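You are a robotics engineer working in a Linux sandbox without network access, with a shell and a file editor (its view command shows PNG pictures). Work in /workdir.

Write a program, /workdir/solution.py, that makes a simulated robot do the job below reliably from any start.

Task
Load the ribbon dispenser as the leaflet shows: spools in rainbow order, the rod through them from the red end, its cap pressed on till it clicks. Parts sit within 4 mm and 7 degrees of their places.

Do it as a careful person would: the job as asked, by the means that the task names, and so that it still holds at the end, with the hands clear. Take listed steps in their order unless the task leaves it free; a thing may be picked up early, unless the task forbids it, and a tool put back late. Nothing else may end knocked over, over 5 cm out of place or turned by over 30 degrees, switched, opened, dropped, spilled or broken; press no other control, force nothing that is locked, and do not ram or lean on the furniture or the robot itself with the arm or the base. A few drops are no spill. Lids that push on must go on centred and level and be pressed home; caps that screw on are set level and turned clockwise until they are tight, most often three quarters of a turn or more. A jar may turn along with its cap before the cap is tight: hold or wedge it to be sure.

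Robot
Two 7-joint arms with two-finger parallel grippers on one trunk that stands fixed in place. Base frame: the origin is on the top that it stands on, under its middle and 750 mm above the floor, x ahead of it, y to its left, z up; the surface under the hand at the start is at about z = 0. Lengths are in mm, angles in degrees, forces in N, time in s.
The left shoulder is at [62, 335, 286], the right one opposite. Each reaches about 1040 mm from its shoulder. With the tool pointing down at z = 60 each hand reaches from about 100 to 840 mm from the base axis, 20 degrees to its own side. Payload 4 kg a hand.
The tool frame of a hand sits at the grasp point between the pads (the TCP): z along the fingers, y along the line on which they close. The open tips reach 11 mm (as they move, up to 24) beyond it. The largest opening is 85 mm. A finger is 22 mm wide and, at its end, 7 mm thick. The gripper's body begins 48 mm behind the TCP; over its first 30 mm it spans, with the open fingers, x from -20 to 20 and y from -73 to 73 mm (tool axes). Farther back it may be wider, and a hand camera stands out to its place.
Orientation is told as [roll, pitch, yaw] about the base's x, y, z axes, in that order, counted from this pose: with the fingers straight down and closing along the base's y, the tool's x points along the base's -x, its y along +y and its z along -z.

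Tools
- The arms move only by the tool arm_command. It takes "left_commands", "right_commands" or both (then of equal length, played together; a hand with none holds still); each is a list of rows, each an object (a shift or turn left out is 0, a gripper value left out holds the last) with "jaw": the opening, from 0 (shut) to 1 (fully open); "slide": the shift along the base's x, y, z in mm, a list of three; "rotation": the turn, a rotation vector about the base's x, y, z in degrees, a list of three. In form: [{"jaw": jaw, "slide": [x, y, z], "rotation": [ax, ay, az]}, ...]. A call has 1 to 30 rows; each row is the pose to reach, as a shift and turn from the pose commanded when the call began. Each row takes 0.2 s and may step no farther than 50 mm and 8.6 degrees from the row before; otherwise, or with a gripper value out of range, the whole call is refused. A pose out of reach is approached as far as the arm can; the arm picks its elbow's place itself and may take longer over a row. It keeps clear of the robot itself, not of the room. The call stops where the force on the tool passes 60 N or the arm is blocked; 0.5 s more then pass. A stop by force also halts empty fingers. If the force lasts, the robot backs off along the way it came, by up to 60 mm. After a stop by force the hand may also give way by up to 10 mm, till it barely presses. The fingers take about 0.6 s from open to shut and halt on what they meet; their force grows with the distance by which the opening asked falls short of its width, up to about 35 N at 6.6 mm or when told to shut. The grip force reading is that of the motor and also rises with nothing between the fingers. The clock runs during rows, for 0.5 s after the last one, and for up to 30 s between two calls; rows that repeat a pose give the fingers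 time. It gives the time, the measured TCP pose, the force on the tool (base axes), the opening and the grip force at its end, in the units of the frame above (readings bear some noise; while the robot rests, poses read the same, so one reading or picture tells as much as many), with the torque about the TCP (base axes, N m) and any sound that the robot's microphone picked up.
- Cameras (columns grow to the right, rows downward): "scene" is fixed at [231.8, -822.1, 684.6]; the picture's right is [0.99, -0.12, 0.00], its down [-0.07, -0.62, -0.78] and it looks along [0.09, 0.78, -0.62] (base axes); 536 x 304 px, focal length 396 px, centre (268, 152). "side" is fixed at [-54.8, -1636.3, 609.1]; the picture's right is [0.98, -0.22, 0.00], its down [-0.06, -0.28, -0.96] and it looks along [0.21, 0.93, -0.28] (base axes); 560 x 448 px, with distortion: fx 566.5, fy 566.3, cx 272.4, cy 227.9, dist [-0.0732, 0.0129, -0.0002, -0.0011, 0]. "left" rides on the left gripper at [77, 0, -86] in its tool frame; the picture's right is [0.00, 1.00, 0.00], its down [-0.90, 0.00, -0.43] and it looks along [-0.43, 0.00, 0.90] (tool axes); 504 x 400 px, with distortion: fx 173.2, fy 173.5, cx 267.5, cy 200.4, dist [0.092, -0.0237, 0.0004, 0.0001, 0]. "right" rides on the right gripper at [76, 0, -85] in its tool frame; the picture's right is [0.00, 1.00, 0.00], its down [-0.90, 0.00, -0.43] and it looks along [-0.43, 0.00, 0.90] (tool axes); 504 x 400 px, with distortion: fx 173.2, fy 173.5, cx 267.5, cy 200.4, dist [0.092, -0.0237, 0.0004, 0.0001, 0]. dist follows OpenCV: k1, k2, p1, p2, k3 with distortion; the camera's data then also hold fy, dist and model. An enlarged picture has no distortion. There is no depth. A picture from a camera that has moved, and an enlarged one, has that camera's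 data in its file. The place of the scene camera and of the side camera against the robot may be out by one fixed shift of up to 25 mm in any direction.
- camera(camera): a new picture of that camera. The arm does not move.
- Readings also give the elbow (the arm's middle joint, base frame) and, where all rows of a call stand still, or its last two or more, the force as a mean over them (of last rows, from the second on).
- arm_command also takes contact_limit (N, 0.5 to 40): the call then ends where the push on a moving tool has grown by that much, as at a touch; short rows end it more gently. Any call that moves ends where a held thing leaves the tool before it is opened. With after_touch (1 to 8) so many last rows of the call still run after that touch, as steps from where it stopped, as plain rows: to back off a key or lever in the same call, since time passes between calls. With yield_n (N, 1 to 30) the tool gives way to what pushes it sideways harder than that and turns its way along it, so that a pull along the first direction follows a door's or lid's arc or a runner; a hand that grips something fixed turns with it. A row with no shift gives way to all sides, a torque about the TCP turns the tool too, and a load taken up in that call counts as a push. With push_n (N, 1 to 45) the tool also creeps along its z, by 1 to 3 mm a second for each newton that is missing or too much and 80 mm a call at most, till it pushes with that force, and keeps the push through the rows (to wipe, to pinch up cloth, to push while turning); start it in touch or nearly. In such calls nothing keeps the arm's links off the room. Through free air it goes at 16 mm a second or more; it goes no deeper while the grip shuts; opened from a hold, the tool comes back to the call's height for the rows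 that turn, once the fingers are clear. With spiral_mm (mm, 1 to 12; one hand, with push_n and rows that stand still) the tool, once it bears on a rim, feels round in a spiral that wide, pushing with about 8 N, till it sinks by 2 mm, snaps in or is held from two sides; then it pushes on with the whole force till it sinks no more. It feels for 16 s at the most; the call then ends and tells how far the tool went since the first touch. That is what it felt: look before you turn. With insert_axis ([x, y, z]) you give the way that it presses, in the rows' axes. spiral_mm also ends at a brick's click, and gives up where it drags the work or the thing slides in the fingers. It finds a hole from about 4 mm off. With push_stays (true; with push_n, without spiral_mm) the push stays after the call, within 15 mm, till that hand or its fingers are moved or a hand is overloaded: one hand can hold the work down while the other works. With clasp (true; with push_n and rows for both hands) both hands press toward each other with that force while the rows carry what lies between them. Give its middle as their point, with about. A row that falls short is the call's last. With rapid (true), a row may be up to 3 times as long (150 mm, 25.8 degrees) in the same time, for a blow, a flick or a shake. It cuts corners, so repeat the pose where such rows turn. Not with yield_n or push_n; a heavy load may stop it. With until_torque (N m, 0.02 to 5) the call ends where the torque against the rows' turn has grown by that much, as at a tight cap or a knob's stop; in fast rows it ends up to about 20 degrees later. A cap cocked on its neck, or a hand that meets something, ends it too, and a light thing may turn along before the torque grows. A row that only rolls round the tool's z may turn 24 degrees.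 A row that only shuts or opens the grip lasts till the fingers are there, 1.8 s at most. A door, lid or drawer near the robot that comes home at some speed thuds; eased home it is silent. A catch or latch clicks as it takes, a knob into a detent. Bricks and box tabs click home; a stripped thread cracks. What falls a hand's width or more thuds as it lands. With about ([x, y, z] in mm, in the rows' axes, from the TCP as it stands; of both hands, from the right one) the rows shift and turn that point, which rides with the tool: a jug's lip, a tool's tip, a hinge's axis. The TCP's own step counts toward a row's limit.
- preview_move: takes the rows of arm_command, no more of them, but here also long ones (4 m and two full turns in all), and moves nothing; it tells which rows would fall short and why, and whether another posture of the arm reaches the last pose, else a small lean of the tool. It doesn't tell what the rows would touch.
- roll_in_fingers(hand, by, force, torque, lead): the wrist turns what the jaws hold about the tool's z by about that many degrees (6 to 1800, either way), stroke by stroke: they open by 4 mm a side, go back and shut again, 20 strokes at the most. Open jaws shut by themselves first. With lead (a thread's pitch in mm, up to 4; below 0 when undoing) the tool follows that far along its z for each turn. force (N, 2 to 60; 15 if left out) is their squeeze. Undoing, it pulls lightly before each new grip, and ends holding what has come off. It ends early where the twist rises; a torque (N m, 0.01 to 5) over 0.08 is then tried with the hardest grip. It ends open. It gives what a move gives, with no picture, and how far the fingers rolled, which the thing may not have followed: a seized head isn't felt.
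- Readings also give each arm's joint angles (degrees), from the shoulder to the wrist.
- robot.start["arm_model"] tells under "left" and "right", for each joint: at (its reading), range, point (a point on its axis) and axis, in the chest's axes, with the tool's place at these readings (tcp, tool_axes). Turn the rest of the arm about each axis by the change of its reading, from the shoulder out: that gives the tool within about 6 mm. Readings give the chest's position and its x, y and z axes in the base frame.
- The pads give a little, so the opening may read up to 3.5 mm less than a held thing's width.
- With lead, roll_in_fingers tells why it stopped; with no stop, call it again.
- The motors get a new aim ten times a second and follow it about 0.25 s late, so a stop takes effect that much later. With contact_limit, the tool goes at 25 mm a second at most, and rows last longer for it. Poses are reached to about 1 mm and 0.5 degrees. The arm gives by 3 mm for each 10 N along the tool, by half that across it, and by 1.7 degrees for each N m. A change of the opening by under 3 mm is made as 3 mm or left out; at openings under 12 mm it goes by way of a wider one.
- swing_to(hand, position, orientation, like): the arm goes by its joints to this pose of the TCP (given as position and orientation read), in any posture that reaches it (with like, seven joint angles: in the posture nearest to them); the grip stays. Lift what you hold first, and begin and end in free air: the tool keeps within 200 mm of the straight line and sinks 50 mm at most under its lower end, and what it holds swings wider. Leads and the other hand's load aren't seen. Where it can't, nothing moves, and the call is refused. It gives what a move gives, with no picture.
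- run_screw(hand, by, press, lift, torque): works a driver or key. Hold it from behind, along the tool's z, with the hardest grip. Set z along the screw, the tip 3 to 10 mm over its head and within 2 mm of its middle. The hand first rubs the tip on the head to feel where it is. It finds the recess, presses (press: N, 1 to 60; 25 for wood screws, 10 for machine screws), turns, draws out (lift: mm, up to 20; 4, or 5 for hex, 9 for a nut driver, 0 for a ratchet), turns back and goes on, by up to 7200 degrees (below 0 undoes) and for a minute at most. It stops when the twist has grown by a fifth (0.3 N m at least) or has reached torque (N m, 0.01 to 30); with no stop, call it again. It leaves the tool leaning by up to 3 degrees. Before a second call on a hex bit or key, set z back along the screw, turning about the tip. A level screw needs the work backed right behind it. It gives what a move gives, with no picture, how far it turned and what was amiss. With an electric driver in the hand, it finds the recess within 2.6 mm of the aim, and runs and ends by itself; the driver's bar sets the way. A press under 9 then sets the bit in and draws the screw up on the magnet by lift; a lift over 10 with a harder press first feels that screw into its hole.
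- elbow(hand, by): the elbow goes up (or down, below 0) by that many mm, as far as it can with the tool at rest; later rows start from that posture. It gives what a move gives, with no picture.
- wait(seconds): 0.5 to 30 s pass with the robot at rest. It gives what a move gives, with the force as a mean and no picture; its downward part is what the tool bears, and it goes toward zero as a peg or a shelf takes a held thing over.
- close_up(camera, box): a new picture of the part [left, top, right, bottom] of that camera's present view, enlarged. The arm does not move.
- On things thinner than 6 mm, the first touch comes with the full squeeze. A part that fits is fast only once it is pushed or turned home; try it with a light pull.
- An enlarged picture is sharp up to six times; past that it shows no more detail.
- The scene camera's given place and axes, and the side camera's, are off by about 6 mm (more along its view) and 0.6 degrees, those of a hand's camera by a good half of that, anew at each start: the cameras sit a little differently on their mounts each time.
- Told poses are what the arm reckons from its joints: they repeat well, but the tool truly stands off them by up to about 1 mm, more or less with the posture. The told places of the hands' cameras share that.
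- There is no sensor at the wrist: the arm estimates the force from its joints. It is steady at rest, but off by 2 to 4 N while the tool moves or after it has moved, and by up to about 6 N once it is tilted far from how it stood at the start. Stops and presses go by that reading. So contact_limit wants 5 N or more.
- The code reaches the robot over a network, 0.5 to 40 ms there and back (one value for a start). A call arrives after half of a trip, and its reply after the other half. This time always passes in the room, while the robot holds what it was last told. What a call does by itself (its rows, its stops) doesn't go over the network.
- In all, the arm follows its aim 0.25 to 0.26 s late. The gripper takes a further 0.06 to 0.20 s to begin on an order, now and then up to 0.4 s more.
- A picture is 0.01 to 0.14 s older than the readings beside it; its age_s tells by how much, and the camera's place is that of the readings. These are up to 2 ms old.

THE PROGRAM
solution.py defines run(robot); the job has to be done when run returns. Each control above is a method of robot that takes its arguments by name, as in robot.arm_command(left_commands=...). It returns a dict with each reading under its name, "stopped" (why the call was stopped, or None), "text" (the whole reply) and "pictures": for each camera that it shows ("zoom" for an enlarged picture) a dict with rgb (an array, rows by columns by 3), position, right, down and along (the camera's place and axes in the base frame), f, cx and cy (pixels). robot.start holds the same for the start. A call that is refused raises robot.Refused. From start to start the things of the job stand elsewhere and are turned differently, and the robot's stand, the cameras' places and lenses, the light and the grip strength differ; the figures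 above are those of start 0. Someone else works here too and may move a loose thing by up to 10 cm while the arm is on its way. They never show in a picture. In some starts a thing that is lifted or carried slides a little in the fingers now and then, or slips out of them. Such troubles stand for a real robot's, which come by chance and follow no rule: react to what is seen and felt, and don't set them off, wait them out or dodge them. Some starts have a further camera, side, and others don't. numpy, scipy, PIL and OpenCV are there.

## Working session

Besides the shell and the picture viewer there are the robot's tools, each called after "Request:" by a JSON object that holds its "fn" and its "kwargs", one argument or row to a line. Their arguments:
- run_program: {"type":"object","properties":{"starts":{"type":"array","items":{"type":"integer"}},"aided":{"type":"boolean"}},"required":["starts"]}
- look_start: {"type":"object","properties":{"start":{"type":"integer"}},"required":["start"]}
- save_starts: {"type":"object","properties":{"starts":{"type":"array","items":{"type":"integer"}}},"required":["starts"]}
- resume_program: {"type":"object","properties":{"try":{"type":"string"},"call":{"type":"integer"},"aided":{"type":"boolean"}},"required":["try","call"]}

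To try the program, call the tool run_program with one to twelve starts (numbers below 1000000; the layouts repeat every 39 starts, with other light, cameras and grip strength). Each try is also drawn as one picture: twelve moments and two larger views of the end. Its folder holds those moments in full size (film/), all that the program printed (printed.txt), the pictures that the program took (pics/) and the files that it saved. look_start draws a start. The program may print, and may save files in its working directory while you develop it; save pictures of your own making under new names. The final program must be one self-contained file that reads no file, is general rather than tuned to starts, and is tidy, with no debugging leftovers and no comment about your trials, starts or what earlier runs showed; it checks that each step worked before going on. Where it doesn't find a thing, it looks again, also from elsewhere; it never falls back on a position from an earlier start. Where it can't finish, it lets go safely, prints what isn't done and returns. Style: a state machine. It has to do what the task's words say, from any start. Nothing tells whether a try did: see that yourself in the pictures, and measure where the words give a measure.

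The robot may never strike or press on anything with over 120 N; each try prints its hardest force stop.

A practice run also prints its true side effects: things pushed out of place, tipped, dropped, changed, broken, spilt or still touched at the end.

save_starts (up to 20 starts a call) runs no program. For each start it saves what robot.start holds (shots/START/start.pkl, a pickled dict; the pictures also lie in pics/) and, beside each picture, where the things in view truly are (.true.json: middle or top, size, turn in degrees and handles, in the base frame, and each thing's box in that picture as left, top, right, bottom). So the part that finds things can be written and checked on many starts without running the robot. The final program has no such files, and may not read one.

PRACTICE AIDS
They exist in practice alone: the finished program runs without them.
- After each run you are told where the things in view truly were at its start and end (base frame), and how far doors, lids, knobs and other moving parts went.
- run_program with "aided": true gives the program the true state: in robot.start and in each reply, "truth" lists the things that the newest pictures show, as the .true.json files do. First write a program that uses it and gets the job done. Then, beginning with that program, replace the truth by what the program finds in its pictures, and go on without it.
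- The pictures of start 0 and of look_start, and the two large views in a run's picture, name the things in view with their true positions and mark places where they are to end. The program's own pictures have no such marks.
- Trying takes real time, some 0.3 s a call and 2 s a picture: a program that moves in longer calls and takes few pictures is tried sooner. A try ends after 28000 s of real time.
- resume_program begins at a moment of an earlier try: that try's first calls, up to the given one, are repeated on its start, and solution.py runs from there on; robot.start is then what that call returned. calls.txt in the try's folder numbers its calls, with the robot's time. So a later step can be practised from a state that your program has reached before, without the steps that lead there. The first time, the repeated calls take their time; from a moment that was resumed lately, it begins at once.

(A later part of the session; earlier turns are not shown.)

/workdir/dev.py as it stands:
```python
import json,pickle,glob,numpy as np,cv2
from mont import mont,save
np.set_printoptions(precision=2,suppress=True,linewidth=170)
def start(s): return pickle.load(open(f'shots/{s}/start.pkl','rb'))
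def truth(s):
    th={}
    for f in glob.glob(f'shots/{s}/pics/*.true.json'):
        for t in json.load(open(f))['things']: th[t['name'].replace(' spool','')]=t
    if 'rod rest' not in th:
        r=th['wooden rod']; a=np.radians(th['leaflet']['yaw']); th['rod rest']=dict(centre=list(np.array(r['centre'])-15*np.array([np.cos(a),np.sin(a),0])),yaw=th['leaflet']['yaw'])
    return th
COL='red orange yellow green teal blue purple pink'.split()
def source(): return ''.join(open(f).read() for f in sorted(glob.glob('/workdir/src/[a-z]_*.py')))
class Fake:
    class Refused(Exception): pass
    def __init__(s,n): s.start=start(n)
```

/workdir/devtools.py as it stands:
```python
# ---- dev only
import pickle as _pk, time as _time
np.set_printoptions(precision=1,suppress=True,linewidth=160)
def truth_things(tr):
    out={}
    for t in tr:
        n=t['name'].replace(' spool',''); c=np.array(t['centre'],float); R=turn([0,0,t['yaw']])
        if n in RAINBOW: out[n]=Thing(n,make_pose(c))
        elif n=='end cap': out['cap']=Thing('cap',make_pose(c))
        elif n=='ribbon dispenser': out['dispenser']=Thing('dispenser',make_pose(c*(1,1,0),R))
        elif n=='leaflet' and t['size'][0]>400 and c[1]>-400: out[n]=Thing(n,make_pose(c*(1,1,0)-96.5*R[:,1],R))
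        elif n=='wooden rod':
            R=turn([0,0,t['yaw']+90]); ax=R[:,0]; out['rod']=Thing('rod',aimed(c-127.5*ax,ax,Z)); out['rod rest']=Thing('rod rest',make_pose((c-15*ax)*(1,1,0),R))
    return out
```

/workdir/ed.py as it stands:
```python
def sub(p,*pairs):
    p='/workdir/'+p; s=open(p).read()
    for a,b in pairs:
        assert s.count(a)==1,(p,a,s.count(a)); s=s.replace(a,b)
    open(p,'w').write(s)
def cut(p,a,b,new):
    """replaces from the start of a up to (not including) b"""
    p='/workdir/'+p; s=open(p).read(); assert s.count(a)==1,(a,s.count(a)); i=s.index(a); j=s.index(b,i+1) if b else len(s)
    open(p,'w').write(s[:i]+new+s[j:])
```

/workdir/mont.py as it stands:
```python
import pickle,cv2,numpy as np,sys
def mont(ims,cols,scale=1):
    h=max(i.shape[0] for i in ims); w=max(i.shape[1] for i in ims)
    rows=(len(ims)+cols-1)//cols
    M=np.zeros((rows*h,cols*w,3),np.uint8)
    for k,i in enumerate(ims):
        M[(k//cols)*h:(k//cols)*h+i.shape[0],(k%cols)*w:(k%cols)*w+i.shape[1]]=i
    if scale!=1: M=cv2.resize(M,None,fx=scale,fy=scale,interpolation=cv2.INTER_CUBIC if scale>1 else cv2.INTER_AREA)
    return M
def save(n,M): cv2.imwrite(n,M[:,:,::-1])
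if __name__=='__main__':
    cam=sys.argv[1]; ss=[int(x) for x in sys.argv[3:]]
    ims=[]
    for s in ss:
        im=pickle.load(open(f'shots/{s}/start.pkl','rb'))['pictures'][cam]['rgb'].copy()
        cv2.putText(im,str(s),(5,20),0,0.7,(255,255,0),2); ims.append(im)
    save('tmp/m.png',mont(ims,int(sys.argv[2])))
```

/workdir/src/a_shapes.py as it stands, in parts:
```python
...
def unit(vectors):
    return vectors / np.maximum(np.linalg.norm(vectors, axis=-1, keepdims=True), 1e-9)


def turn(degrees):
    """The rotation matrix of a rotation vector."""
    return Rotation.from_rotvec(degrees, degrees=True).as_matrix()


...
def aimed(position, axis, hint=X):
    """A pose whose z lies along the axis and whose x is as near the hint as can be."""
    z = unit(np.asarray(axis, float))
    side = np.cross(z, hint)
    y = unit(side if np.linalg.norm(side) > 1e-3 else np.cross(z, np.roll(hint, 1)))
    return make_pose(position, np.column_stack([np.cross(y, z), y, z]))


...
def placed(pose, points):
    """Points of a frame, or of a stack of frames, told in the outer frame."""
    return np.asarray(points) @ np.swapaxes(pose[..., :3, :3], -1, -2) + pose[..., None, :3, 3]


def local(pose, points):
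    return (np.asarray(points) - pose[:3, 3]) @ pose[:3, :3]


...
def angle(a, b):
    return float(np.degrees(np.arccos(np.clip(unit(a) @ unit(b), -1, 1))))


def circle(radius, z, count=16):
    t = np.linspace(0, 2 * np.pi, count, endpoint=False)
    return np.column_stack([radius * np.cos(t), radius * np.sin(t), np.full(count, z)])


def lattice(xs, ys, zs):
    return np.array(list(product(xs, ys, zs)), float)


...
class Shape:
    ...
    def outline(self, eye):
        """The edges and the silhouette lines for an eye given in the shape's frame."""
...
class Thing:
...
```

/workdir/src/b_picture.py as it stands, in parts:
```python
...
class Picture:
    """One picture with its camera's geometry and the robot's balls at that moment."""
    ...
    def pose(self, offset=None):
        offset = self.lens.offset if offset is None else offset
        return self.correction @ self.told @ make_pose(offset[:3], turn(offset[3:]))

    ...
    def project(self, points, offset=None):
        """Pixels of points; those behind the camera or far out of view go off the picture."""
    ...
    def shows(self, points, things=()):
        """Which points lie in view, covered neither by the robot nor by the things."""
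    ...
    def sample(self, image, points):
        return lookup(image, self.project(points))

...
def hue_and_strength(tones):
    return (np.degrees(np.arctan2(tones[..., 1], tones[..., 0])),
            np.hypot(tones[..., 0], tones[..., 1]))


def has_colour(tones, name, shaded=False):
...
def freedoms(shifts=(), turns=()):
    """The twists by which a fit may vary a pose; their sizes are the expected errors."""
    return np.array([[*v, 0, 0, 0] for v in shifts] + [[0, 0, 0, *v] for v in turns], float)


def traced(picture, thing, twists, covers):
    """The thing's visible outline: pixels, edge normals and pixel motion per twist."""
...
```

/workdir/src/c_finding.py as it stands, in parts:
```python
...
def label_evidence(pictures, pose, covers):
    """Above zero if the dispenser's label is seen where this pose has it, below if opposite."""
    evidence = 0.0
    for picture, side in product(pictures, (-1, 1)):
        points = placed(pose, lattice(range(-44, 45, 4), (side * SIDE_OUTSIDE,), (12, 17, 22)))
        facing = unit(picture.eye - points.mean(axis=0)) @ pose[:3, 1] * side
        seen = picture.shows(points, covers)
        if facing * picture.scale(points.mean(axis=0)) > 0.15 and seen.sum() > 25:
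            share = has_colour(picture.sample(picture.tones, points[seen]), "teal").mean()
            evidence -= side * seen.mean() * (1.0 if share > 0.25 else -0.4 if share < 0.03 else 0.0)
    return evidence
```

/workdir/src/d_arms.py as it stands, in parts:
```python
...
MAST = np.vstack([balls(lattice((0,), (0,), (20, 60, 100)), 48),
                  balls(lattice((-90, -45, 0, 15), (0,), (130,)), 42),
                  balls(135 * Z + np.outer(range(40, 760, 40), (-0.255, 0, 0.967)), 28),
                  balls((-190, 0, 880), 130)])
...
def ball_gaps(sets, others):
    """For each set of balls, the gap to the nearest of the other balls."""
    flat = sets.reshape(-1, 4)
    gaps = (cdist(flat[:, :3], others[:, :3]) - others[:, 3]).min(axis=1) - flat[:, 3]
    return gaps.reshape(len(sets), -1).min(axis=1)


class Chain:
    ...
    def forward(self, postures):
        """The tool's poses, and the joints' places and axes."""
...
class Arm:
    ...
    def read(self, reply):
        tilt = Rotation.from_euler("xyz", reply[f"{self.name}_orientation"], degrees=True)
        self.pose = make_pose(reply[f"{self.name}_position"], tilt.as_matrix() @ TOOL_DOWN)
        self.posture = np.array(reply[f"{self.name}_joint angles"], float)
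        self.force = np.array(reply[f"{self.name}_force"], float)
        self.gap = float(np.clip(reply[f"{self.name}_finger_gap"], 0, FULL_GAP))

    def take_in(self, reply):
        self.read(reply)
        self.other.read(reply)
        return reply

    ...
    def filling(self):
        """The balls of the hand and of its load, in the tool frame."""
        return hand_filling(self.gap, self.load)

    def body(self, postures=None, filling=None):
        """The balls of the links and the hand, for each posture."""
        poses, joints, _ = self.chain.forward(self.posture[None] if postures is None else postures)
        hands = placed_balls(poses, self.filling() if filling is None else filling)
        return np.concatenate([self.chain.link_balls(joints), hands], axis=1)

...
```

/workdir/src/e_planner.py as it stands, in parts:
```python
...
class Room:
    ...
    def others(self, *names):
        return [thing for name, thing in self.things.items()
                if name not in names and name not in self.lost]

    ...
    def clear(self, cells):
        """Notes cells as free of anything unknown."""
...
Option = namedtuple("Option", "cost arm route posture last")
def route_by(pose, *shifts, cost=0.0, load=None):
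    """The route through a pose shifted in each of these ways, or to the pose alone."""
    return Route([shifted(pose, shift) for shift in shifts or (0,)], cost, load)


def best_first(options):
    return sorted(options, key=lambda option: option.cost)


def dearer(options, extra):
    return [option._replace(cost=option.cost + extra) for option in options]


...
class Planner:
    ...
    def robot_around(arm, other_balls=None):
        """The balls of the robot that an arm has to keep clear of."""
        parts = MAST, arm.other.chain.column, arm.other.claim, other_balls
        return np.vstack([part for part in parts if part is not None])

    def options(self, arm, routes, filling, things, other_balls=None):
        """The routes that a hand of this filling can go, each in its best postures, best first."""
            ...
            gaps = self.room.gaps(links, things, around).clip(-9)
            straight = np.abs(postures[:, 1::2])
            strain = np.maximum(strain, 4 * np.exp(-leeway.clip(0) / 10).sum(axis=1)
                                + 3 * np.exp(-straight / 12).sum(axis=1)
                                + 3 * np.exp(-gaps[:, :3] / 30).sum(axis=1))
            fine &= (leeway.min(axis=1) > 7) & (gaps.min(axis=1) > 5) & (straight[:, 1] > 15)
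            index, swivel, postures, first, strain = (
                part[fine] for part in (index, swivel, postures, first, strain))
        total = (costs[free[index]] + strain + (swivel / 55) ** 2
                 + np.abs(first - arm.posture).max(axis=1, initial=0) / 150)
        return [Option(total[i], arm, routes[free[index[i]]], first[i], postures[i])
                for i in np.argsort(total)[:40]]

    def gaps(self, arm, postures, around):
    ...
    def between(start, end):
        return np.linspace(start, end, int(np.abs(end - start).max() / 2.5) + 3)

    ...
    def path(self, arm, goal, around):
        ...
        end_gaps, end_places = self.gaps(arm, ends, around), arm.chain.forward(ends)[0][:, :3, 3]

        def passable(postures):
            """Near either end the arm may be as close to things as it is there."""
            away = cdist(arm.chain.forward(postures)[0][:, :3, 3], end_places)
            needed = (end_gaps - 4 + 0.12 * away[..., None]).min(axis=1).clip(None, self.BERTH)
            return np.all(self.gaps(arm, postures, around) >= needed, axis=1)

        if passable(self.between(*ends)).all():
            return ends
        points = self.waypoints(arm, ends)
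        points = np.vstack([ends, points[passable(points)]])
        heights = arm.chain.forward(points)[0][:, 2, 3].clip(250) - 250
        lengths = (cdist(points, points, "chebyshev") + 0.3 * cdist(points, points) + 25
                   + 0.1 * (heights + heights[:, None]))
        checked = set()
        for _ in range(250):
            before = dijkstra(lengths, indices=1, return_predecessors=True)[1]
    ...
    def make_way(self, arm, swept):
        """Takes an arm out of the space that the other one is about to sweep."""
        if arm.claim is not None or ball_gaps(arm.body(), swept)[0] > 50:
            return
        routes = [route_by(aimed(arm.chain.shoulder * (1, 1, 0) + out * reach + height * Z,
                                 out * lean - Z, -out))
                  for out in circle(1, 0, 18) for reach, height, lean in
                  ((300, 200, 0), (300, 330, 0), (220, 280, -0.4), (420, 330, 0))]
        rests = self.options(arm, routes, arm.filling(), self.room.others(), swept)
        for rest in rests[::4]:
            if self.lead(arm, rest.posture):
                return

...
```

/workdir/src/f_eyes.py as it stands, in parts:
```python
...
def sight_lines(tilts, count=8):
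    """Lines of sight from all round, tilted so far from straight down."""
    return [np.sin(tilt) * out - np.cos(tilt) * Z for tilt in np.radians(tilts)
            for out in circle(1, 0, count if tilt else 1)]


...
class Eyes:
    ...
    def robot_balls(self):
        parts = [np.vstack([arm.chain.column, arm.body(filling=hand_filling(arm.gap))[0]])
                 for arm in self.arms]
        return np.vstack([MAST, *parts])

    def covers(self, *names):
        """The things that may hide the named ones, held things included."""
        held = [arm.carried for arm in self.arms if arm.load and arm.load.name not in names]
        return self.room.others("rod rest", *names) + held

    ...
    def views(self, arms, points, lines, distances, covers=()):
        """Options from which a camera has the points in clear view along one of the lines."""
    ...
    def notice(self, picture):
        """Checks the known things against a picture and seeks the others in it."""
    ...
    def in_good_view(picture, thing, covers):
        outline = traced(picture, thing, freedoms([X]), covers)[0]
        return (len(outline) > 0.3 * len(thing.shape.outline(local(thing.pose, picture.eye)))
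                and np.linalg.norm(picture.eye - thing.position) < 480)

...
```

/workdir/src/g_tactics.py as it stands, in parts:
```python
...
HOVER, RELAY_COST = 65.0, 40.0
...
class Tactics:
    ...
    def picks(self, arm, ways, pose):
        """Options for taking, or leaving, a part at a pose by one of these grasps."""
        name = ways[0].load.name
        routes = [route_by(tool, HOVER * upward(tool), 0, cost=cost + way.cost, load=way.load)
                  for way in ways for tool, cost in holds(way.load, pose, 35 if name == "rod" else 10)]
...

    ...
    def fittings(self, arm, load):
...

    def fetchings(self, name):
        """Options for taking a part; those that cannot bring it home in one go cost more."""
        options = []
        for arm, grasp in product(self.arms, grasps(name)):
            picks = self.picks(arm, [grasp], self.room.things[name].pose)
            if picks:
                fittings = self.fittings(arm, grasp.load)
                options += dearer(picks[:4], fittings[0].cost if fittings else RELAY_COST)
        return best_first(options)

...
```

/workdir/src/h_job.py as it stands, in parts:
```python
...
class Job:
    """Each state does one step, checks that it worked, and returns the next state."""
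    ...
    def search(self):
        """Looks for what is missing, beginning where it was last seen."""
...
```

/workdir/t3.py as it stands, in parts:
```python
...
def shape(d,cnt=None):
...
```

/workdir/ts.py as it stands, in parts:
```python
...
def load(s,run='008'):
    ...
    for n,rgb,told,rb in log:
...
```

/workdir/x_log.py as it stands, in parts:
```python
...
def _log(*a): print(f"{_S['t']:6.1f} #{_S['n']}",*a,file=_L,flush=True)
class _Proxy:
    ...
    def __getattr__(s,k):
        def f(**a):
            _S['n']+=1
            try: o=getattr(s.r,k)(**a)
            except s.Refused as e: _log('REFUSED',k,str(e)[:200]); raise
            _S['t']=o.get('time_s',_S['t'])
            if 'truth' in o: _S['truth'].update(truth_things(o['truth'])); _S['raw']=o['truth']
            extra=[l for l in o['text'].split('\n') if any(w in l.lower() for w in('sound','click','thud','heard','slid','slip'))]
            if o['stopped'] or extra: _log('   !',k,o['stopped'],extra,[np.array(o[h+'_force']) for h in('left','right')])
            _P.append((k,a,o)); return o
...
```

Request:
{"fn": "run_program", "kwargs": {
  "starts": [0],
  "aided": true
}}

```text
start 0: the program ran to its end; ended at 593 s after 218 calls; force stops 0; side effects: none; picture: runs/009_start0/film.png
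truly, at the start (base frame, mm): ribbon dispenser middle [332.0, -74.0, 29.0], turned -78.0 degrees; red spool middle [180.0, -294.0, 11.0], turned 172.0 degrees; orange spool middle [266.0, 184.0, 11.0], turned -171.0 degrees; yellow spool middle [156.0, -207.0, 11.0], turned 126.0 degrees; green spool middle [128.0, 25.0, 11.0], turned 19.0 degrees; teal spool middle [414.0, 193.0, 11.0], turned 48.0 degrees; blue spool middle [358.0, -367.0, 11.0], turned 161.0 degrees; purple spool middle [287.0, 341.0, 11.0], turned -46.0 degrees; pink spool middle [439.0, -328.0, 11.0], turned 64.0 degrees; wooden rod middle [445.0, -50.0, 28.0], turned -168.0 degrees; end cap middle [446.0, -232.0, 13.0], turned 15.0 degrees; leaflet middle [639.0, -9.0, 133.0], turned -78.0 degrees; rod rest middle [442.0, -35.0, 15.0], turned -78.0 degrees; flameless candle middle [501.0, -709.0, 32.0], turned -79.0 degrees
truly, at the end (base frame, mm): ribbon dispenser middle [332.0, -74.0, 29.0], turned -78.0 degrees; red spool middle [312.0, 20.0, 40.0], turned -165.0 degrees; orange spool middle [318.0, -7.0, 39.0], turned 12.0 degrees; yellow spool middle [316.0, 132.0, 11.0], turned 173.0 degrees; green spool middle [128.0, 25.0, 11.0], turned 19.0 degrees; teal spool middle [414.0, 193.0, 11.0], turned 48.0 degrees; blue spool middle [358.0, -367.0, 11.0], turned 161.0 degrees; purple spool middle [287.0, 341.0, 11.0], turned -46.0 degrees; pink spool middle [439.0, -328.0, 11.0], turned 64.0 degrees; wooden rod middle [445.0, -50.0, 28.0], turned -168.0 degrees; end cap middle [446.0, -232.0, 13.0], turned 15.0 degrees; rod rest middle [442.0, -35.0, 15.0], turned -78.0 degrees; leaflet middle [639.0, -9.0, 133.0], turned -78.0 degrees; candle cup middle [403.0, -729.0, 9.0],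 turned -79.0 degrees; flameless candle middle [501.0, -709.0, 32.0], turned -79.0 degrees; corner post middle [397.0, -831.0, 80.0], turned -79.0 degrees
Not done: yellow, green, teal, blue, purple, pink, rod, cap
t=593 calls=218 wall=580
```

```bash
cd /workdir && cut -c1-230 runs/009_start0/log.txt | head -95
```

```text
   0.0 #0 STATE survey red
   0.0 #0   look blu:10.7 cap:9.4 pin:9.6 tea:7.3 | lost [] votes 0.4 leaf
   0.0 #0   look blu:1.0 cap:1.9 pin:1.0 | lost [] votes 0.4 leaf
   6.2 #1   reach left 3.1 [449.1 127.7 242.8] [ 0.   3.6 -9.3] dq 3
   6.2 #2   look ora:5.7 pur:3.5 rod:5.3 tea:5.7 | lost [] votes 0.4 leaf
  13.0 #4   reach left 3.3 [274.7  21.9 233.2] [-1.8  4.2 -8.9] dq 2
  13.0 #5   look dis:0.3 gre:3.5 ora:0.6 pur:2.8 tea:0.4 yel:4.2 | lost [] votes 0.4 leaf
  34.2 #12   reach left 3.1 [321.9 -98.8 223.6] [ 3.9  4.  -8.3] dq 1
  34.2 #13   look cap:1.7 dis:0.8 gre:1.1 ora:0.7 pur:0.9 rod:2.1 tea:1.1 | lost [] votes 0.4 leaf
  55.1 #19   reach right 3.1 [410.8 -50.9 189.8] [ 1.7 -7.  -7. ] dq 1
  55.1 #20   look blu:2.8 cap:1.5 dis:2.6 pin:1.2 red:6.9 | lost [] votes 0.8 leaf
  57.4 #22 REFUSED swing_to it found no way there; nothing moved
  58.1 #23   glide off [ 11.8 -18.7  -9.2] [ 2.2 -0.2 -7.9]
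  58.1 #23   reach right 3.1 [177.1  -2.7 203.1] [ 1.6 -5.5 -8.2] dq 4
  58.1 #24   look blu:4.2 cap:4.5 dis:4.3 pin:5.3 red:1.7 yel:1.1 | lost [] votes 0.8 leaf
  69.1 #26   reach right 2.7 [347.2  73.1 243.2] [ 2.6 -2.6 -9.3] dq 3
  69.1 #27   look blu:9.8 cap:6.3 dis:1.7 red:8.4 rod:0.3 tea:2.8 yel:5.4 | lost [] votes 0.8 leaf
  69.1 #27 STATE find_label red
  72.0 #28   reach right 1.5 [263.9 -28.  152. ] [ 3.3 -3.1 -8.9] dq 0
  72.0 #29   look blu:2.8 cap:4.6 dis:1.7 gre:0.9 ora:3.1 pin:3.9 rod:2.9 | lost [] votes 0.8 leaf
  72.0 #29 STATE find_label red
  75.0 #30   reach right 2.1 [238.1   0.2 129.8] [ 4.3 -4.3 -8. ] dq 1
  75.0 #31   look blu:1.2 cap:2.6 dis:0.4 pin:2.3 rod:2.0 | lost [] votes 0.8 leaf
  75.0 #31 STATE find_label red
 100.1 #37   reach left 3.4 [229.7 -88.4 152. ] [ 4.2  1.9 -8.9] dq 1
 100.1 #38   look cap:1.4 dis:1.0 gre:1.1 ora:1.4 pur:2.1 rod:1.8 tea:1.7 | lost [] votes 0.8 leaf
 100.1 #38 STATE find_label red
 110.3 #41   reach left 3.1 [ 285.9 -142.9  151.7] [ 1.9  4.2 -8.9] dq 1
 110.3 #42   look dis:1.2 ora:0.5 pin:2.5 pur:1.9 rod:3.5 tea:2.6 | lost [] votes 0.8 leaf
 110.3 #42 STATE find_label red
 114.0 #44   reach left 3.3 [ 245.7 -119.5  151.8] [ 4.3  1.6 -8.9] dq 1
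 114.0 #45   look cap:1.1 dis:1.2 pin:0.3 red:1.2 rod:1.3 tea:0.9 yel:1.4 | lost [] votes 0.8 leaf
 114.0 #45 STATE find_label red
 131.8 #49   reach right 3.4 [ 426.1 -146.9  130.6] [-4.3  4.3 -8. ] dq 0
 131.8 #50   look dis:2.0 gre:0.9 ora:1.6 rod:1.2 yel:1.1 | lost [] votes 1.2 leaf
 131.8 #50 STATE find_label red
 156.0 #56   reach right 3.9 [404.8 -64.3 161.5] [-3.6 -0.  -9.3] dq 0
 156.0 #57   look blu:2.4 cap:2.9 dis:2.5 gre:0.6 ora:1.5 pur:2.3 red:1.8 rod:1.7 tea:2.3 | lost [] votes 1.6 leaf
 156.0 #57 STATE fetch red
 164.8 #59   reach right 7.7 [ 192.  -292.5   86.7] [-8.7  0.  -5. ] dq 1
 166.1 #61   look red:1.6 yel:2.1 | lost [] votes 1.6 leaf
 171.1 #64   grip 49.2
 172.4 #65 STATE seat red
 180.5 #67   reach right 4.7 [311.9  10.4 115.6] [-1.1  4.9 -8.7] dq 3
 180.5 #68   look dis:1.9 gre:1.7 rod:1.4 tea:1.2 | lost [] votes 1.6 leaf
 180.5 #68   refer ('dispenser', 0.81, 220) [-0.1  0.4 -0.8]
 180.5 #68   hold [('dispenser', 0.81, 220), ('red', 0.84, 115)] [-2.6  0.4  1.1] 1.1
 188.1 #74   look dis:1.3 gre:2.2 ora:0.6 pur:1.7 rod:1.6 tea:1.2 | lost [] votes 1.6 leaf
 188.1 #74   refer ('dispenser', 0.85, 195) [-0.3  0.3 -0.8]
 188.1 #74   seated red ('red', 0.85, 94) [1.5 2.1]
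 188.1 #74 STATE fetch orange
 202.5 #78   reach right 7.8 [276.  178.3  86.9] [-7.5  4.3 -5. ] dq 0
 203.8 #80   look gre:2.6 ora:1.8 pur:2.0 | lost [] votes 1.6 leaf
 209.1 #83   grip 49.6
 210.4 #84 STATE seat orange
 231.2 #90   reach right 6.6 [319.5 -16.5 115.2] [-1.   4.9 -8.7] dq 2
 231.2 #91   look dis:0.9 gre:1.9 rod:1.7 tea:1.0 | lost [] votes 1.6 leaf
 231.2 #91   refer ('dispenser', 0.8, 200) [-0.5  0.4 -1.5]
 231.2 #91   hold [('dispenser', 0.8, 200), ('orange', 0.84, 115)] [-0.5  0.2  2.2] 0.7
 238.7 #97   look dis:1.0 gre:2.2 pur:3.2 rod:1.9 tea:1.3 | lost [] votes 1.6 leaf
 238.7 #97   refer ('dispenser', 0.85, 208) [-0.4  0.5 -1.5]
 238.7 #97   seated orange ('orange', 0.82, 94) [0.5 2.4]
 238.7 #97 STATE fetch yellow
 256.6 #103   reach left 7.9 [ 164.7 -201.9   87. ] [-7.5 -4.3 -5. ] dq 1
 257.7 #105   look yel:1.0 | lost [] votes 1.6 leaf
 262.9 #108   grip 49.6
 264.2 #109 STATE seat yellow
 270.4 #112 REFUSED swing_to it found no way there; nothing moved
 277.8 #115   reach left 5.5 [324.6 -43.4 116.3] [-1.   4.9 -8.7] dq 1
 277.8 #116   look gre:2.4 rod:1.9 tea:2.1 | lost [] votes 1.6 leaf
 277.8 #116   LOSE dispenser [('knob', 0.57, 40), ('green', 0.82, 121), ('teal', 0.64, 80)]
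 277.8 #116 STATE search yellow
 280.3 #118 REFUSED swing_to it found no way there; nothing moved
 295.9 #122   reach right 1.9 [291.7  28.1 207.5] [ 1.7 -5.  -8.5] dq 0
 295.9 #123   look blu:2.9 cap:2.2 gre:2.3 pin:2.5 rod:0.9 | lost [] votes 0.0 leaf
 295.9 #123 STATE seat yellow
 312.4 #126   reach left 5.4 [324.4 -44.5 115.7] [-1.1  4.9 -8.7] dq 0
 312.4 #127   look gre:1.6 rod:1.8 tea:2.7 | lost [] votes 0.0 leaf
 312.4 #127   LOSE dispenser [('knob', 0.54, 40), ('green', 0.81, 121), ('teal', 0.68, 78)]
 312.4 #127 STATE search yellow
 329.1 #130   reach right 1.9 [291.4  27.9 207.3] [ 1.7 -5.  -8.5] dq 0
 329.1 #131   look blu:3.3 cap:1.9 gre:1.9 pin:2.6 rod:0.8 | lost [] votes 0.0 leaf
 329.1 #131 STATE seat yellow
 336.5 #133 REFUSED swing_to it found no way there; nothing moved
 336.5 #134 REFUSED swing_to it found no way there; nothing moved
 348.6 #138   reach left 5.4 [325.7 -44.2 116.6] [-1.   4.9 -8.7] dq 1
 348.6 #139   look gre:1.6 rod:1.8 tea:2.6 | lost [] votes 0.0 leaf
 348.6 #139   LOSE dispenser [('knob', 0.51, 40), ('green', 0.81, 121), ('teal', 0.75, 67)]
 348.6 #139 STATE search yellow
 350.8 #141 REFUSED swing_to it found no way there; nothing moved
 356.4 #143 REFUSED swing_to it found no way there; nothing moved
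 368.1 #146   reach right 1.9 [291.3  28.4 207.6] [ 1.6 -5.  -8.5] dq 1
 368.1 #147   look blu:3.9 cap:1.5 gre:2.0 pin:2.4 rod:0.4 | lost [] votes 0.0 leaf
 368.1 #147 STATE seat yellow
 385.3 #150   reach left 5.4 [324.3 -45.  116.5] [-1.1  4.9 -8.7] dq 1
```

```bash
cd /workdir && ls runs/009_start0/pics | grep png | head -30 | tr '\n' ' '; cat > cp.py <<'E'
# cp.py RUN cols scale callnumbers...: montage of the pictures of these calls
import sys,pickle,cv2
from mont import *
C=[c for c in pickle.load(open(f'runs/{sys.argv[1]}/calls.pkl','rb')) if c[0] not in('start','snap')]
import re
ref=[int(m.group(1)) for l in open(f'runs/{sys.argv[1]}/log.txt') if 'REFUSED' in l for m in [re.search(r'#(\d+)',l)]]
ims=[]
for n in map(int,sys.argv[4:]):
    k,a,o=C[n-1-sum(r<n for r in ref)]; p=o['pictures']; im=p.get('zoom',p.get(a.get('camera')) or list(p.values())[0])['rgb'].copy()
    cv2.putText(im,str(n),(5,15),0,0.5,(255,255,0),1); ims.append(im)
save('tmp/m.png',mont(ims,int(sys.argv[2]),float(sys.argv[3])))
E
python cp.py 009_start0 3 1 29 31 38 68 116 97
```

```text
000_left.png 000_right.png 000_scene.png 000_side.png 003_left.png 007_left.png 018_left.png 028_right.png 032_right.png 037_right.png 039_right.png 042_right.png 052_left.png 057_left.png 061_left.png 068_right.png 077_right.png 082_right.png 090_right.png 097_right.png 105_right.png 118_right.png 124_right.png 133_left.png 146_left.png 154_right.png 159_left.png 164_right.png 173_left.png 182_right.png 
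```

View /workdir/tmp/m.png

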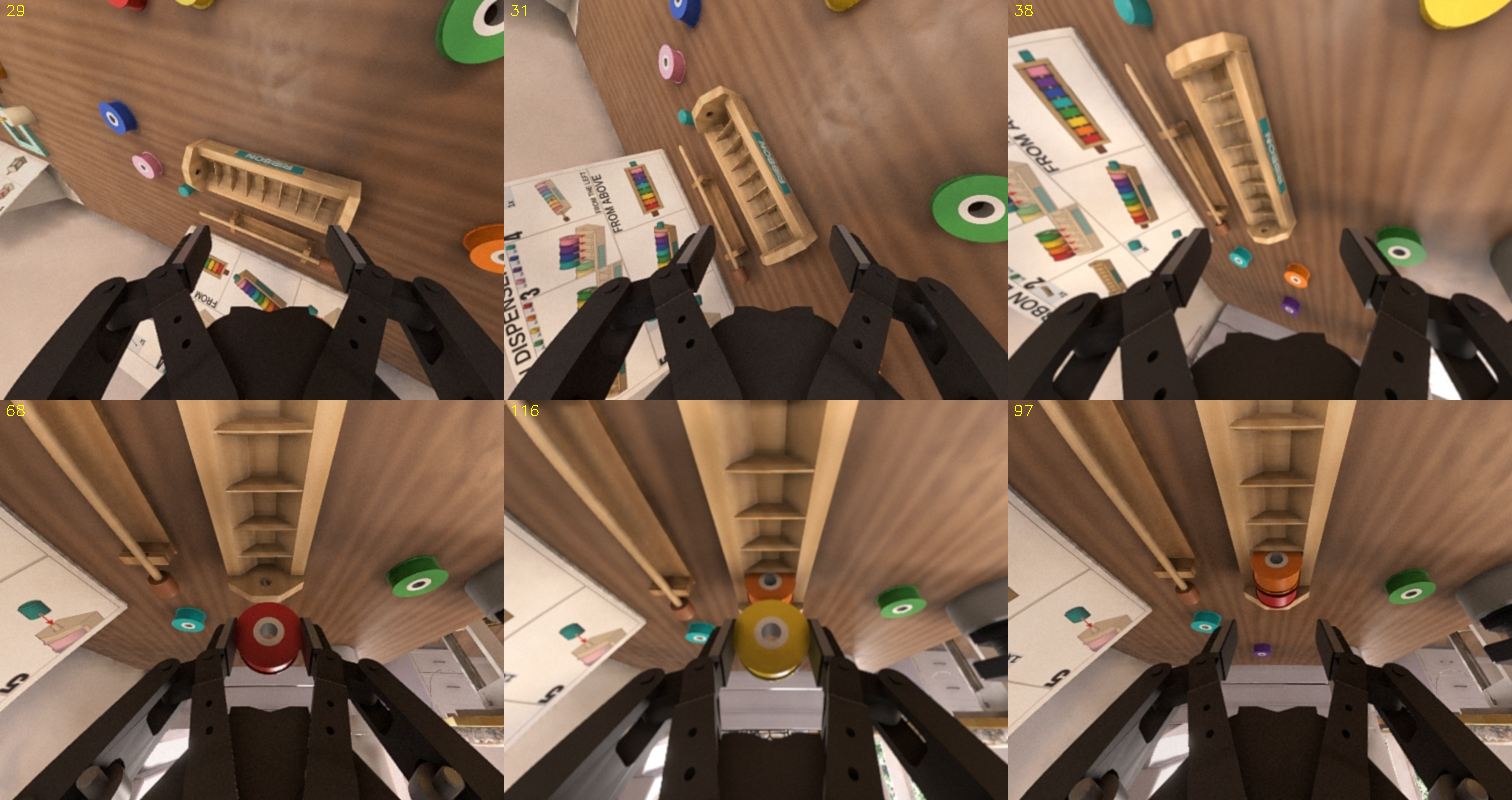

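```bash
cd /workdir && cat > rp.py <<'E'
# offline access to a recorded run
from dev import *
import re,sys,time
exec(source()); exec(open('devtools.py').read())
class Rec:
    def __init__(s,run):
        P=pickle.load(open(f'runs/{run}/calls.pkl','rb')); s.start=P[0][1]; s.snaps=[c for c in P if c[0]=='snap']
        ref={int(re.search(r'#(\d+)',l).group(1)) for l in open(f'runs/{run}/log.txt') if 'REFUSED' in l}
        s.calls={}; n=0
        for c in P[1:]:
            if c[0]=='snap': continue
            n+=1
            while n in ref: n+=1
            s.calls[n]=c
        s.job=Job(s); s.arms=s.job.arms; s.eyes=s.job.eyes; s.room=s.job.room
    class Refused(Exception): pass
    def truth(s,n):
        T=truth_things(s.start.get('truth',[]))
        for k,c in s.calls.items():
            if k<=n: T.update(truth_things(c[2].get('truth',[])))
        return T
    def restore(s,n):
        c=([c for c in s.snaps if c[1]<=n] or s.snaps[:1])[-1]
        s.room.things={k:Thing(k,p) for k,p in c[3].items()}; s.room.fitted=dict(c[4]); s.room.lost=set(); s.room.clear(c[5]); s.room.stood=[np.zeros(3)]+[p[:3,3] for p in s.snaps[0][3].values()]
        for a,d in zip(s.arms,c[6]): a.lens.__dict__.update(d)
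        s.job.part=c[2]; s.at(n)
    def at(s,n):
        for k in sorted(s.calls):
            if k<=n and 'left_position' in s.calls[k][2]: s.arms[0].take_in(s.calls[k][2])
    def pic(s,n):
        k,a,o=s.calls[n]; s.at(n); arm=s.arms[a['camera']=='right']
        return Picture(o['pictures']['zoom' if k=='close_up' else a['camera']],arm.lens,s.eyes.robot_balls())
    def looks(s): return [n for n,c in s.calls.items() if c[0]=='camera']
def overlay(p,things,covers=(),k=2,extra=None):
    im=cv2.resize(p.rgb,None,fx=k,fy=k,interpolation=cv2.INTER_CUBIC)
    for t in things:
        for q in traced(p,t,freedoms([X]),covers)[0]: cv2.circle(im,tuple(int(round(v)) for v in (q+.5)*k-.5),1,(0,255,255),-1)
    for q in (p.project(extra) if extra is not None else ()): cv2.circle(im,tuple(int(round(v)) for v in (q+.5)*k-.5),1,(255,0,255),-1)
    return im
E
cat > a1.py <<'E'
from rp import *
R=Rec('009_start0'); R.restore(60); D=R.room.things['dispenser'].pose
ims=[]
for n in (29,31,38):
    p=R.pic(n); x,z=np.meshgrid(np.arange(-70,70,.25),np.arange(34,-2,-.25)); P=placed(D,np.stack([x,x*0-40,z],-1))
    ims.append(p.sample(p.rgb,P)); t=p.sample(p.tones,placed(D,lattice(range(-44,45,8),(-40,),(12,17,22)))); h,st=hue_and_strength(t)
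    print(n,p.shows(placed(D,lattice(range(-44,45,4),(-40,),(12,17,22))),R.eyes.covers('dispenser')).mean()); print(np.c_[h,st*10,t[:,2]*10].round().astype(int)[::2].T)
save('tmp/m.png',mont(ims,2))
print(R.calls[61][2]['text'])
E
python a1.py
```

```text
29 1.0
[[-165 -175 -175 -103 -146 -123  -80 -131 -111  -80 -137 -128 -117 -140 -110 -128 -167 -175]
 [   4    7    7    1    1    1    1    1    1    1    1    1    1    1    1    1    4    7]
 [  -4   -3   -3   -2    0    0    0    1    0    1    0    1   -1    0    1   -1   -1   -2]]
31 1.0
[[-165 -173 -176  -99 -135 -120  -72 -126 -116  -90 -133 -130 -110 -138 -108 -131 -168 -174]
 [   4    7    7    1    1    1    1    1    1    1    1    1    1    1    1    1    4    7]
 [  -4   -3   -3   -1    1    0    1    1    0    0    1    0   -1    0    1   -1   -1   -2]]
38 1.0
[[-139 -151 -174  -86 -134 -112  -71 -118 -103  -80 -115 -111  -78 -148  -97 -115 -159 -175]
 [   2    3    6    2    1    1    2    1    1    1    1    1    1    1    1    1    2    8]
 [  -2   -2   -2   -1    2    1    1    2    2    1    2    2    0    1    2    0    1   -1]]
taken
```

View /workdir/tmp/m.png

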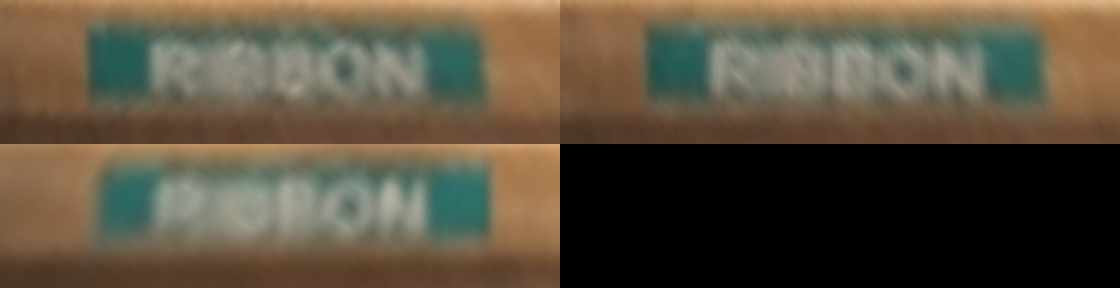

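```bash
cd /workdir && python - <<'E'
from ed import *
cut('src/c_finding.py','            share = has_colour(picture.sample(picture.tones, points[seen]), "teal").mean()','    return evidence','''            share = (picture.sample(picture.tones, points[seen])[:, 0] < 0.1).mean()
            evidence -= side * seen.mean() * (1.0 if share > 0.6 else -0.4 if share < 0.1 else 0.0)
''')
sub('src/c_finding.py',('''    """Above zero if the dispenser's label is seen where this pose has it, below if opposite."""''','''    """Above zero if the dispenser's label is seen where this pose has it, below if opposite.

    The label, teal with white letters, lacks the redness of the wood.
    """'''))
sub('x_log.py',("except s.Refused as e: _log('REFUSED',k,str(e)[:200]); raise","except s.Refused as e: _log('REFUSED',k,str(e)[:200]); _P.append(('refused',_S['n'],a)); raise"))
sub('rp.py',("            if c[0]=='snap': continue","            if c[0] in('snap','refused'): continue"))
sub('cp.py',("('start','snap')","('start','snap','refused')"))
E
grep -n "swing_to" runs/009_start0/calls.txt | sed -n '1,6p' | cut -c1-300; sed -n '21,24p;111,114p' runs/009_start0/calls.txt | cut -c1-400
cat > a2.py <<'E'
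from rp import *
import cProfile,pstats
R=Rec('009_start0'); R.restore(60)
for n in (21,23,111,113,117,119,132,135):
    R.at(n); a,b=R.arms
    print(n,R.calls[n][0],R.calls[n][1].get('hand'),'arms %.0f'%ball_gaps(a.body(),b.body()[0])[0],'mast',[round(ball_gaps(x.body(),MAST)[0]) for x in R.arms],a.posture.round(),b.posture.round())
R.restore(60)
pr=cProfile.Profile(); ps=[R.pic(n) for n in (57,61,68,74)]; pr.enable()
for p in ps: R.eyes.notice(p)
R.job.tactics.fetchings('green')
R.eyes.views(R.arms,np.array([[300.,0,0]]),sight_lines((0,20,40)),(300,240,380))
pr.disable(); pstats.Stats(pr).sort_stats('cumtime').print_stats(22)
E
python a2.py | cut -c1-170 | grep -v '^$'
```

```text
1:1 6.2 s swing_to
3:3 10.3 s swing_to
4:4 13.0 s swing_to
6:6 16.4 s swing_to
7:7 19.4 s swing_to
8:8 22.3 s swing_to
21 57.4 s swing_to
22 58.1 s arm_command
23 58.1 s camera
24 60.8 s swing_to
111 272.4 s swing_to
112 274.4 s swing_to
113 277.8 s swing_to
114 277.8 s camera
21 swing_to right arms -17 mast [241, 117] [  59.   27.  114.  105.  -24.   87. -142.] [ 82.  35.   0.  90.  13.  88. -90.]
23 arm_command None arms -22 mast [241, 116] [  59.   27.  114.  105.  -24.   87. -142.] [ 82.  35.   0.  89.  13.  89. -90.]
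111 swing_to left arms 191 mast [231, 275] [ 53.  46.  -1.  75. 106. -13. -43.] [  20.   26.  114.  105.  -24.   87. -142.]
113 swing_to left arms 180 mast [227, 275] [ 54.  48.  -2.  74.  82.  12. -28.] [  20.   26.  114.  105.  -24.   87. -142.]
117 swing_to left arms 208 mast [215, 275] [56. 56. 14. 61. 12. 89. -4.] [  20.   26.  114.  105.  -24.   87. -142.]
119 swing_to left arms 255 mast [199, 275] [ 68.  39.  62.  83.  -4.  87. -76.] [  20.   26.  114.  105.  -24.   87. -142.]
132 swing_to right arms 208 mast [196, 241] [  79.   27.  114.  105.  -25.   87. -141.] [  59.   27.  114.  105.  -24.   87. -142.]
135 swing_to left arms 182 mast [201, 241] [  72.   32.   87.   95.  -16.   89. -101.] [  59.   27.  114.  105.  -24.   87. -142.]
         1060550 function calls (1060534 primitive calls) in 2.085 seconds
   Ordered by: cumulative time
   List reduced from 352 to 22 due to restriction <22>
   ncalls  tottime  percall  cumtime  percall filename:lineno(function)
        4    0.000    0.000    1.373    0.343 <string>:1250(notice)
       61    0.020    0.000    0.948    0.016 <string>:498(fit_outline)
       24    0.004    0.000    0.552    0.023 <string>:1001(options)
      356    0.012    0.000    0.531    0.001 <string>:442(traced)
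      439    0.033    0.000    0.526    0.001 <string>:349(shows)
        4    0.000    0.000    0.406    0.101 <string>:1423(follow_dispenser)
    35245    0.390    0.000    0.390    0.000 {method 'reduce' of 'numpy.ufunc' objects}
        1    0.000    0.000    0.361    0.361 <string>:1682(fetchings)
     5074    0.217    0.000    0.358    0.000 <string>:251(hides)
        1    0.003    0.003    0.352    0.352 <string>:1216(views)
        2    0.000    0.000    0.306    0.153 <string>:1330(seek_part)
        1    0.000    0.000    0.291    0.291 <string>:1343(identify)
       35    0.000    0.000    0.289    0.008 <string>:1318(follow_part)
        4    0.000    0.000    0.276    0.069 <string>:1297(map_ground)
       72    0.072    0.001    0.265    0.004 <string>:937(gaps)
       12    0.000    0.000    0.261    0.022 <string>:1628(picks)
       50    0.025    0.000    0.212    0.004 <string>:730(follow)
       43    0.020    0.000    0.208    0.005 <string>:463(best_twist)
        4    0.003    0.001    0.195    0.049 <string>:915(clear)
      926    0.074    0.000    0.190    0.000 <string>:245(distances)
     9481    0.003    0.000    0.187    0.000 {method 'max' of 'numpy.ndarray' objects}
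      305    0.039    0.000    0.184    0.001 <string>:482(edge_offsets)
```

```bash
cd /workdir && cat > a3.py <<'E'
from rp import *
R=Rec('009_start0'); R.restore(60); P=R.job.planner
for n in (13,14,15,16,17,18,19,20,21):
    R.at(n); print(n,R.calls[n][0],R.calls[n][1].get('hand'),[(a.pose[:3,3].round(),a.chain.forward(a.posture[None])[1][0,3].round()) for a in R.arms])
R.at(20); L,r=R.arms; goal=np.array([82,35,0,90,13,88,-90.])
path=P.path(r,goal,P.robot_around(r)); print(path)
post=np.vstack([P.between(a,b)[::-3] for a,b in zip(path,path[1:])]); sw=r.body(post).reshape(-1,4); sw=sw[sw[:,3]>14]
print(ball_gaps(L.body(),sw), ball_gaps(L.body(),r.body()[0]))
routes = [route_by(aimed(L.chain.shoulder * (1, 1, 0) + out * reach + height * Z,out * lean - Z, -out)) for out in circle(1, 0, 18) for reach, height, lean in ((300, 200, 0), (300, 330, 0), (220, 280, -0.4), (420, 330, 0))]
o=P.options(L,routes,L.filling(),R.room.others(),sw); print(len(o))
for x in o[::4]: print(round(x.cost,1),x.route.poses[0][:3,3],x.posture, P.path(L,x.posture,P.robot_around(L,r.body()[0])) is not None)
print(L.chain.limits, L.chain.signs)
E
python a3.py | cut -c1-200
```

```text
13 camera None [(array([322., -99., 224.]), array([132.,  61., 601.])), (array([ 360., -329.,  330.]), array([  73., -212.,  690.]))]
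14 swing_to left [(array([293., -18., 229.]), array([168.,  74., 602.])), (array([ 360., -329.,  330.]), array([  73., -212.,  690.]))]
15 swing_to left [(array([337., 383., 393.]), array([155., 130., 644.])), (array([ 360., -329.,  330.]), array([  73., -212.,  690.]))]
16 swing_to left [(array([341., 433., 330.]), array([172., 171., 659.])), (array([ 361., -329.,  330.]), array([  73., -212.,  690.]))]
17 swing_to right [(array([342., 432., 330.]), array([172., 169., 659.])), (array([ 680., -249.,  471.]), array([ 102., -180.,  677.]))]
18 swing_to right [(array([342., 432., 330.]), array([172., 169., 659.])), (array([ 608., -415.,  470.]), array([ 140., -167.,  666.]))]
19 swing_to right [(array([341., 432., 330.]), array([172., 169., 659.])), (array([411., -51., 190.]), array([161., -26., 559.]))]
20 camera None [(array([341., 432., 330.]), array([172., 169., 659.])), (array([411., -51., 190.]), array([161., -26., 559.]))]
21 swing_to right [(array([341., 432., 330.]), array([172., 169., 659.])), (array([178.,  -6., 201.]), array([ 99., -94., 632.]))]
[[ 72.7  49.2  27.2  74.7  15.5  88.4 -94.9]
 [ 82.   35.    0.   90.   13.   88.  -90. ]]
[-14.5] [92.8]
15
7.7 [341.8 432.7 200. ] [-146.   -17.3 -109.1  119.5  -19.8   56.3 -152.6] False
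8.4 [359.9 330.1 200. ] [-126.   -17.3 -109.1  119.5  -19.8   56.3 -152.6] False
8.9 [359.9 330.1 200. ] [-126.   -17.4 -109.1  119.4  160.1  -56.3   27.3] False
9.8 [-169.9  137.3  200. ] [  84.1   19.1  -69.2  119.5 -158.3  -55.5  -24.9] False
[[-175. -126. -175.    2. -175. -117. -175.]
 [ 175.  126.  175.  145.  175.  117.  175.]] [-1.  1.  1.  1.  1.  1.  1.]
```

```bash
cd /workdir && python - <<'E'
from ed import *
sub('src/e_planner.py',('''def best_first(options):
    return sorted(options, key=lambda option: option.cost)
''','''def travel(start, end):
    """The cost of going from one posture to another."""
    return np.abs(end - start).max(axis=-1) / 70


def best_first(options):
    return sorted(options, key=lambda option: option.cost + travel(option.arm.posture, option.posture))
'''),
('''        total = (costs[free[index]] + strain + (swivel / 55) ** 2
                 + np.abs(first - arm.posture).max(axis=1, initial=0) / 150)
        return [Option(total[i], arm, routes[free[index[i]]], first[i], postures[i])
                for i in np.argsort(total)[:40]]
''','''        total = costs[free[index]] + strain + (swivel / 45) ** 2
        return [Option(total[i], arm, routes[free[index[i]]], first[i], postures[i])
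                for i in np.argsort(total + travel(arm.posture, first))[:40]]
'''),
('''        if passable(self.between(*ends)).all():
''','''        if end_gaps[1, 2] < 0:
            return None
        if passable(self.between(*ends)).all():
'''))
cut('src/e_planner.py','        routes = [route_by(aimed(arm.chain.shoulder','        rests = ','''        foot, routes = arm.chain.shoulder * (1, 1, 0), []
        for out, (reach, height, lean), roll in product(
                circle(1, 0, 18), ((300, 200, 0), (300, 330, 0), (220, 280, -0.4), (420, 330, 0)),
                (-90, 0, 90)):
            pose = aimed(foot + out * reach + height * Z, out * lean - Z, turn(roll * Z) @ out)
            routes.append(route_by(pose, cost=angle(out, X + 0.6 * unit(foot)) / 20))
''')
sub('src/g_tactics.py',('''                options += dearer(picks[:4], fittings[0].cost if fittings else RELAY_COST)
''','''                for pick in picks:
                    options += dearer([pick], min(
                        (fit.cost + (fit.arm is arm) * travel(pick.posture, fit.posture)
                         for fit in fittings), default=RELAY_COST))
'''))
sub('src/f_eyes.py',('''        outline = traced(picture, thing, freedoms([X]), covers)[0]
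        return (len(outline) > 0.3 * len(thing.shape.outline(local(thing.pose, picture.eye)))
''','''        return (len(traced(picture, thing, freedoms([X]), covers)[0]) > 80
'''))
sub('x_log.py',("            _S['n']+=1\n",""),("            _S['t']=o.get","            _S['n']+=1; _S['t']=o.get"))
sub('rp.py',("        ref={int(re.search(r'#(\\d+)',l).group(1)) for l in open(f'runs/{run}/log.txt') if 'REFUSED' in l}\n",""),("            while n in ref: n+=1\n",""))
sub('cp.py',("n-1-sum(r<n for r in ref)","n-1"))
E
./build.sh devtools.py x_log.py
```

```text
2226 solution.py
```

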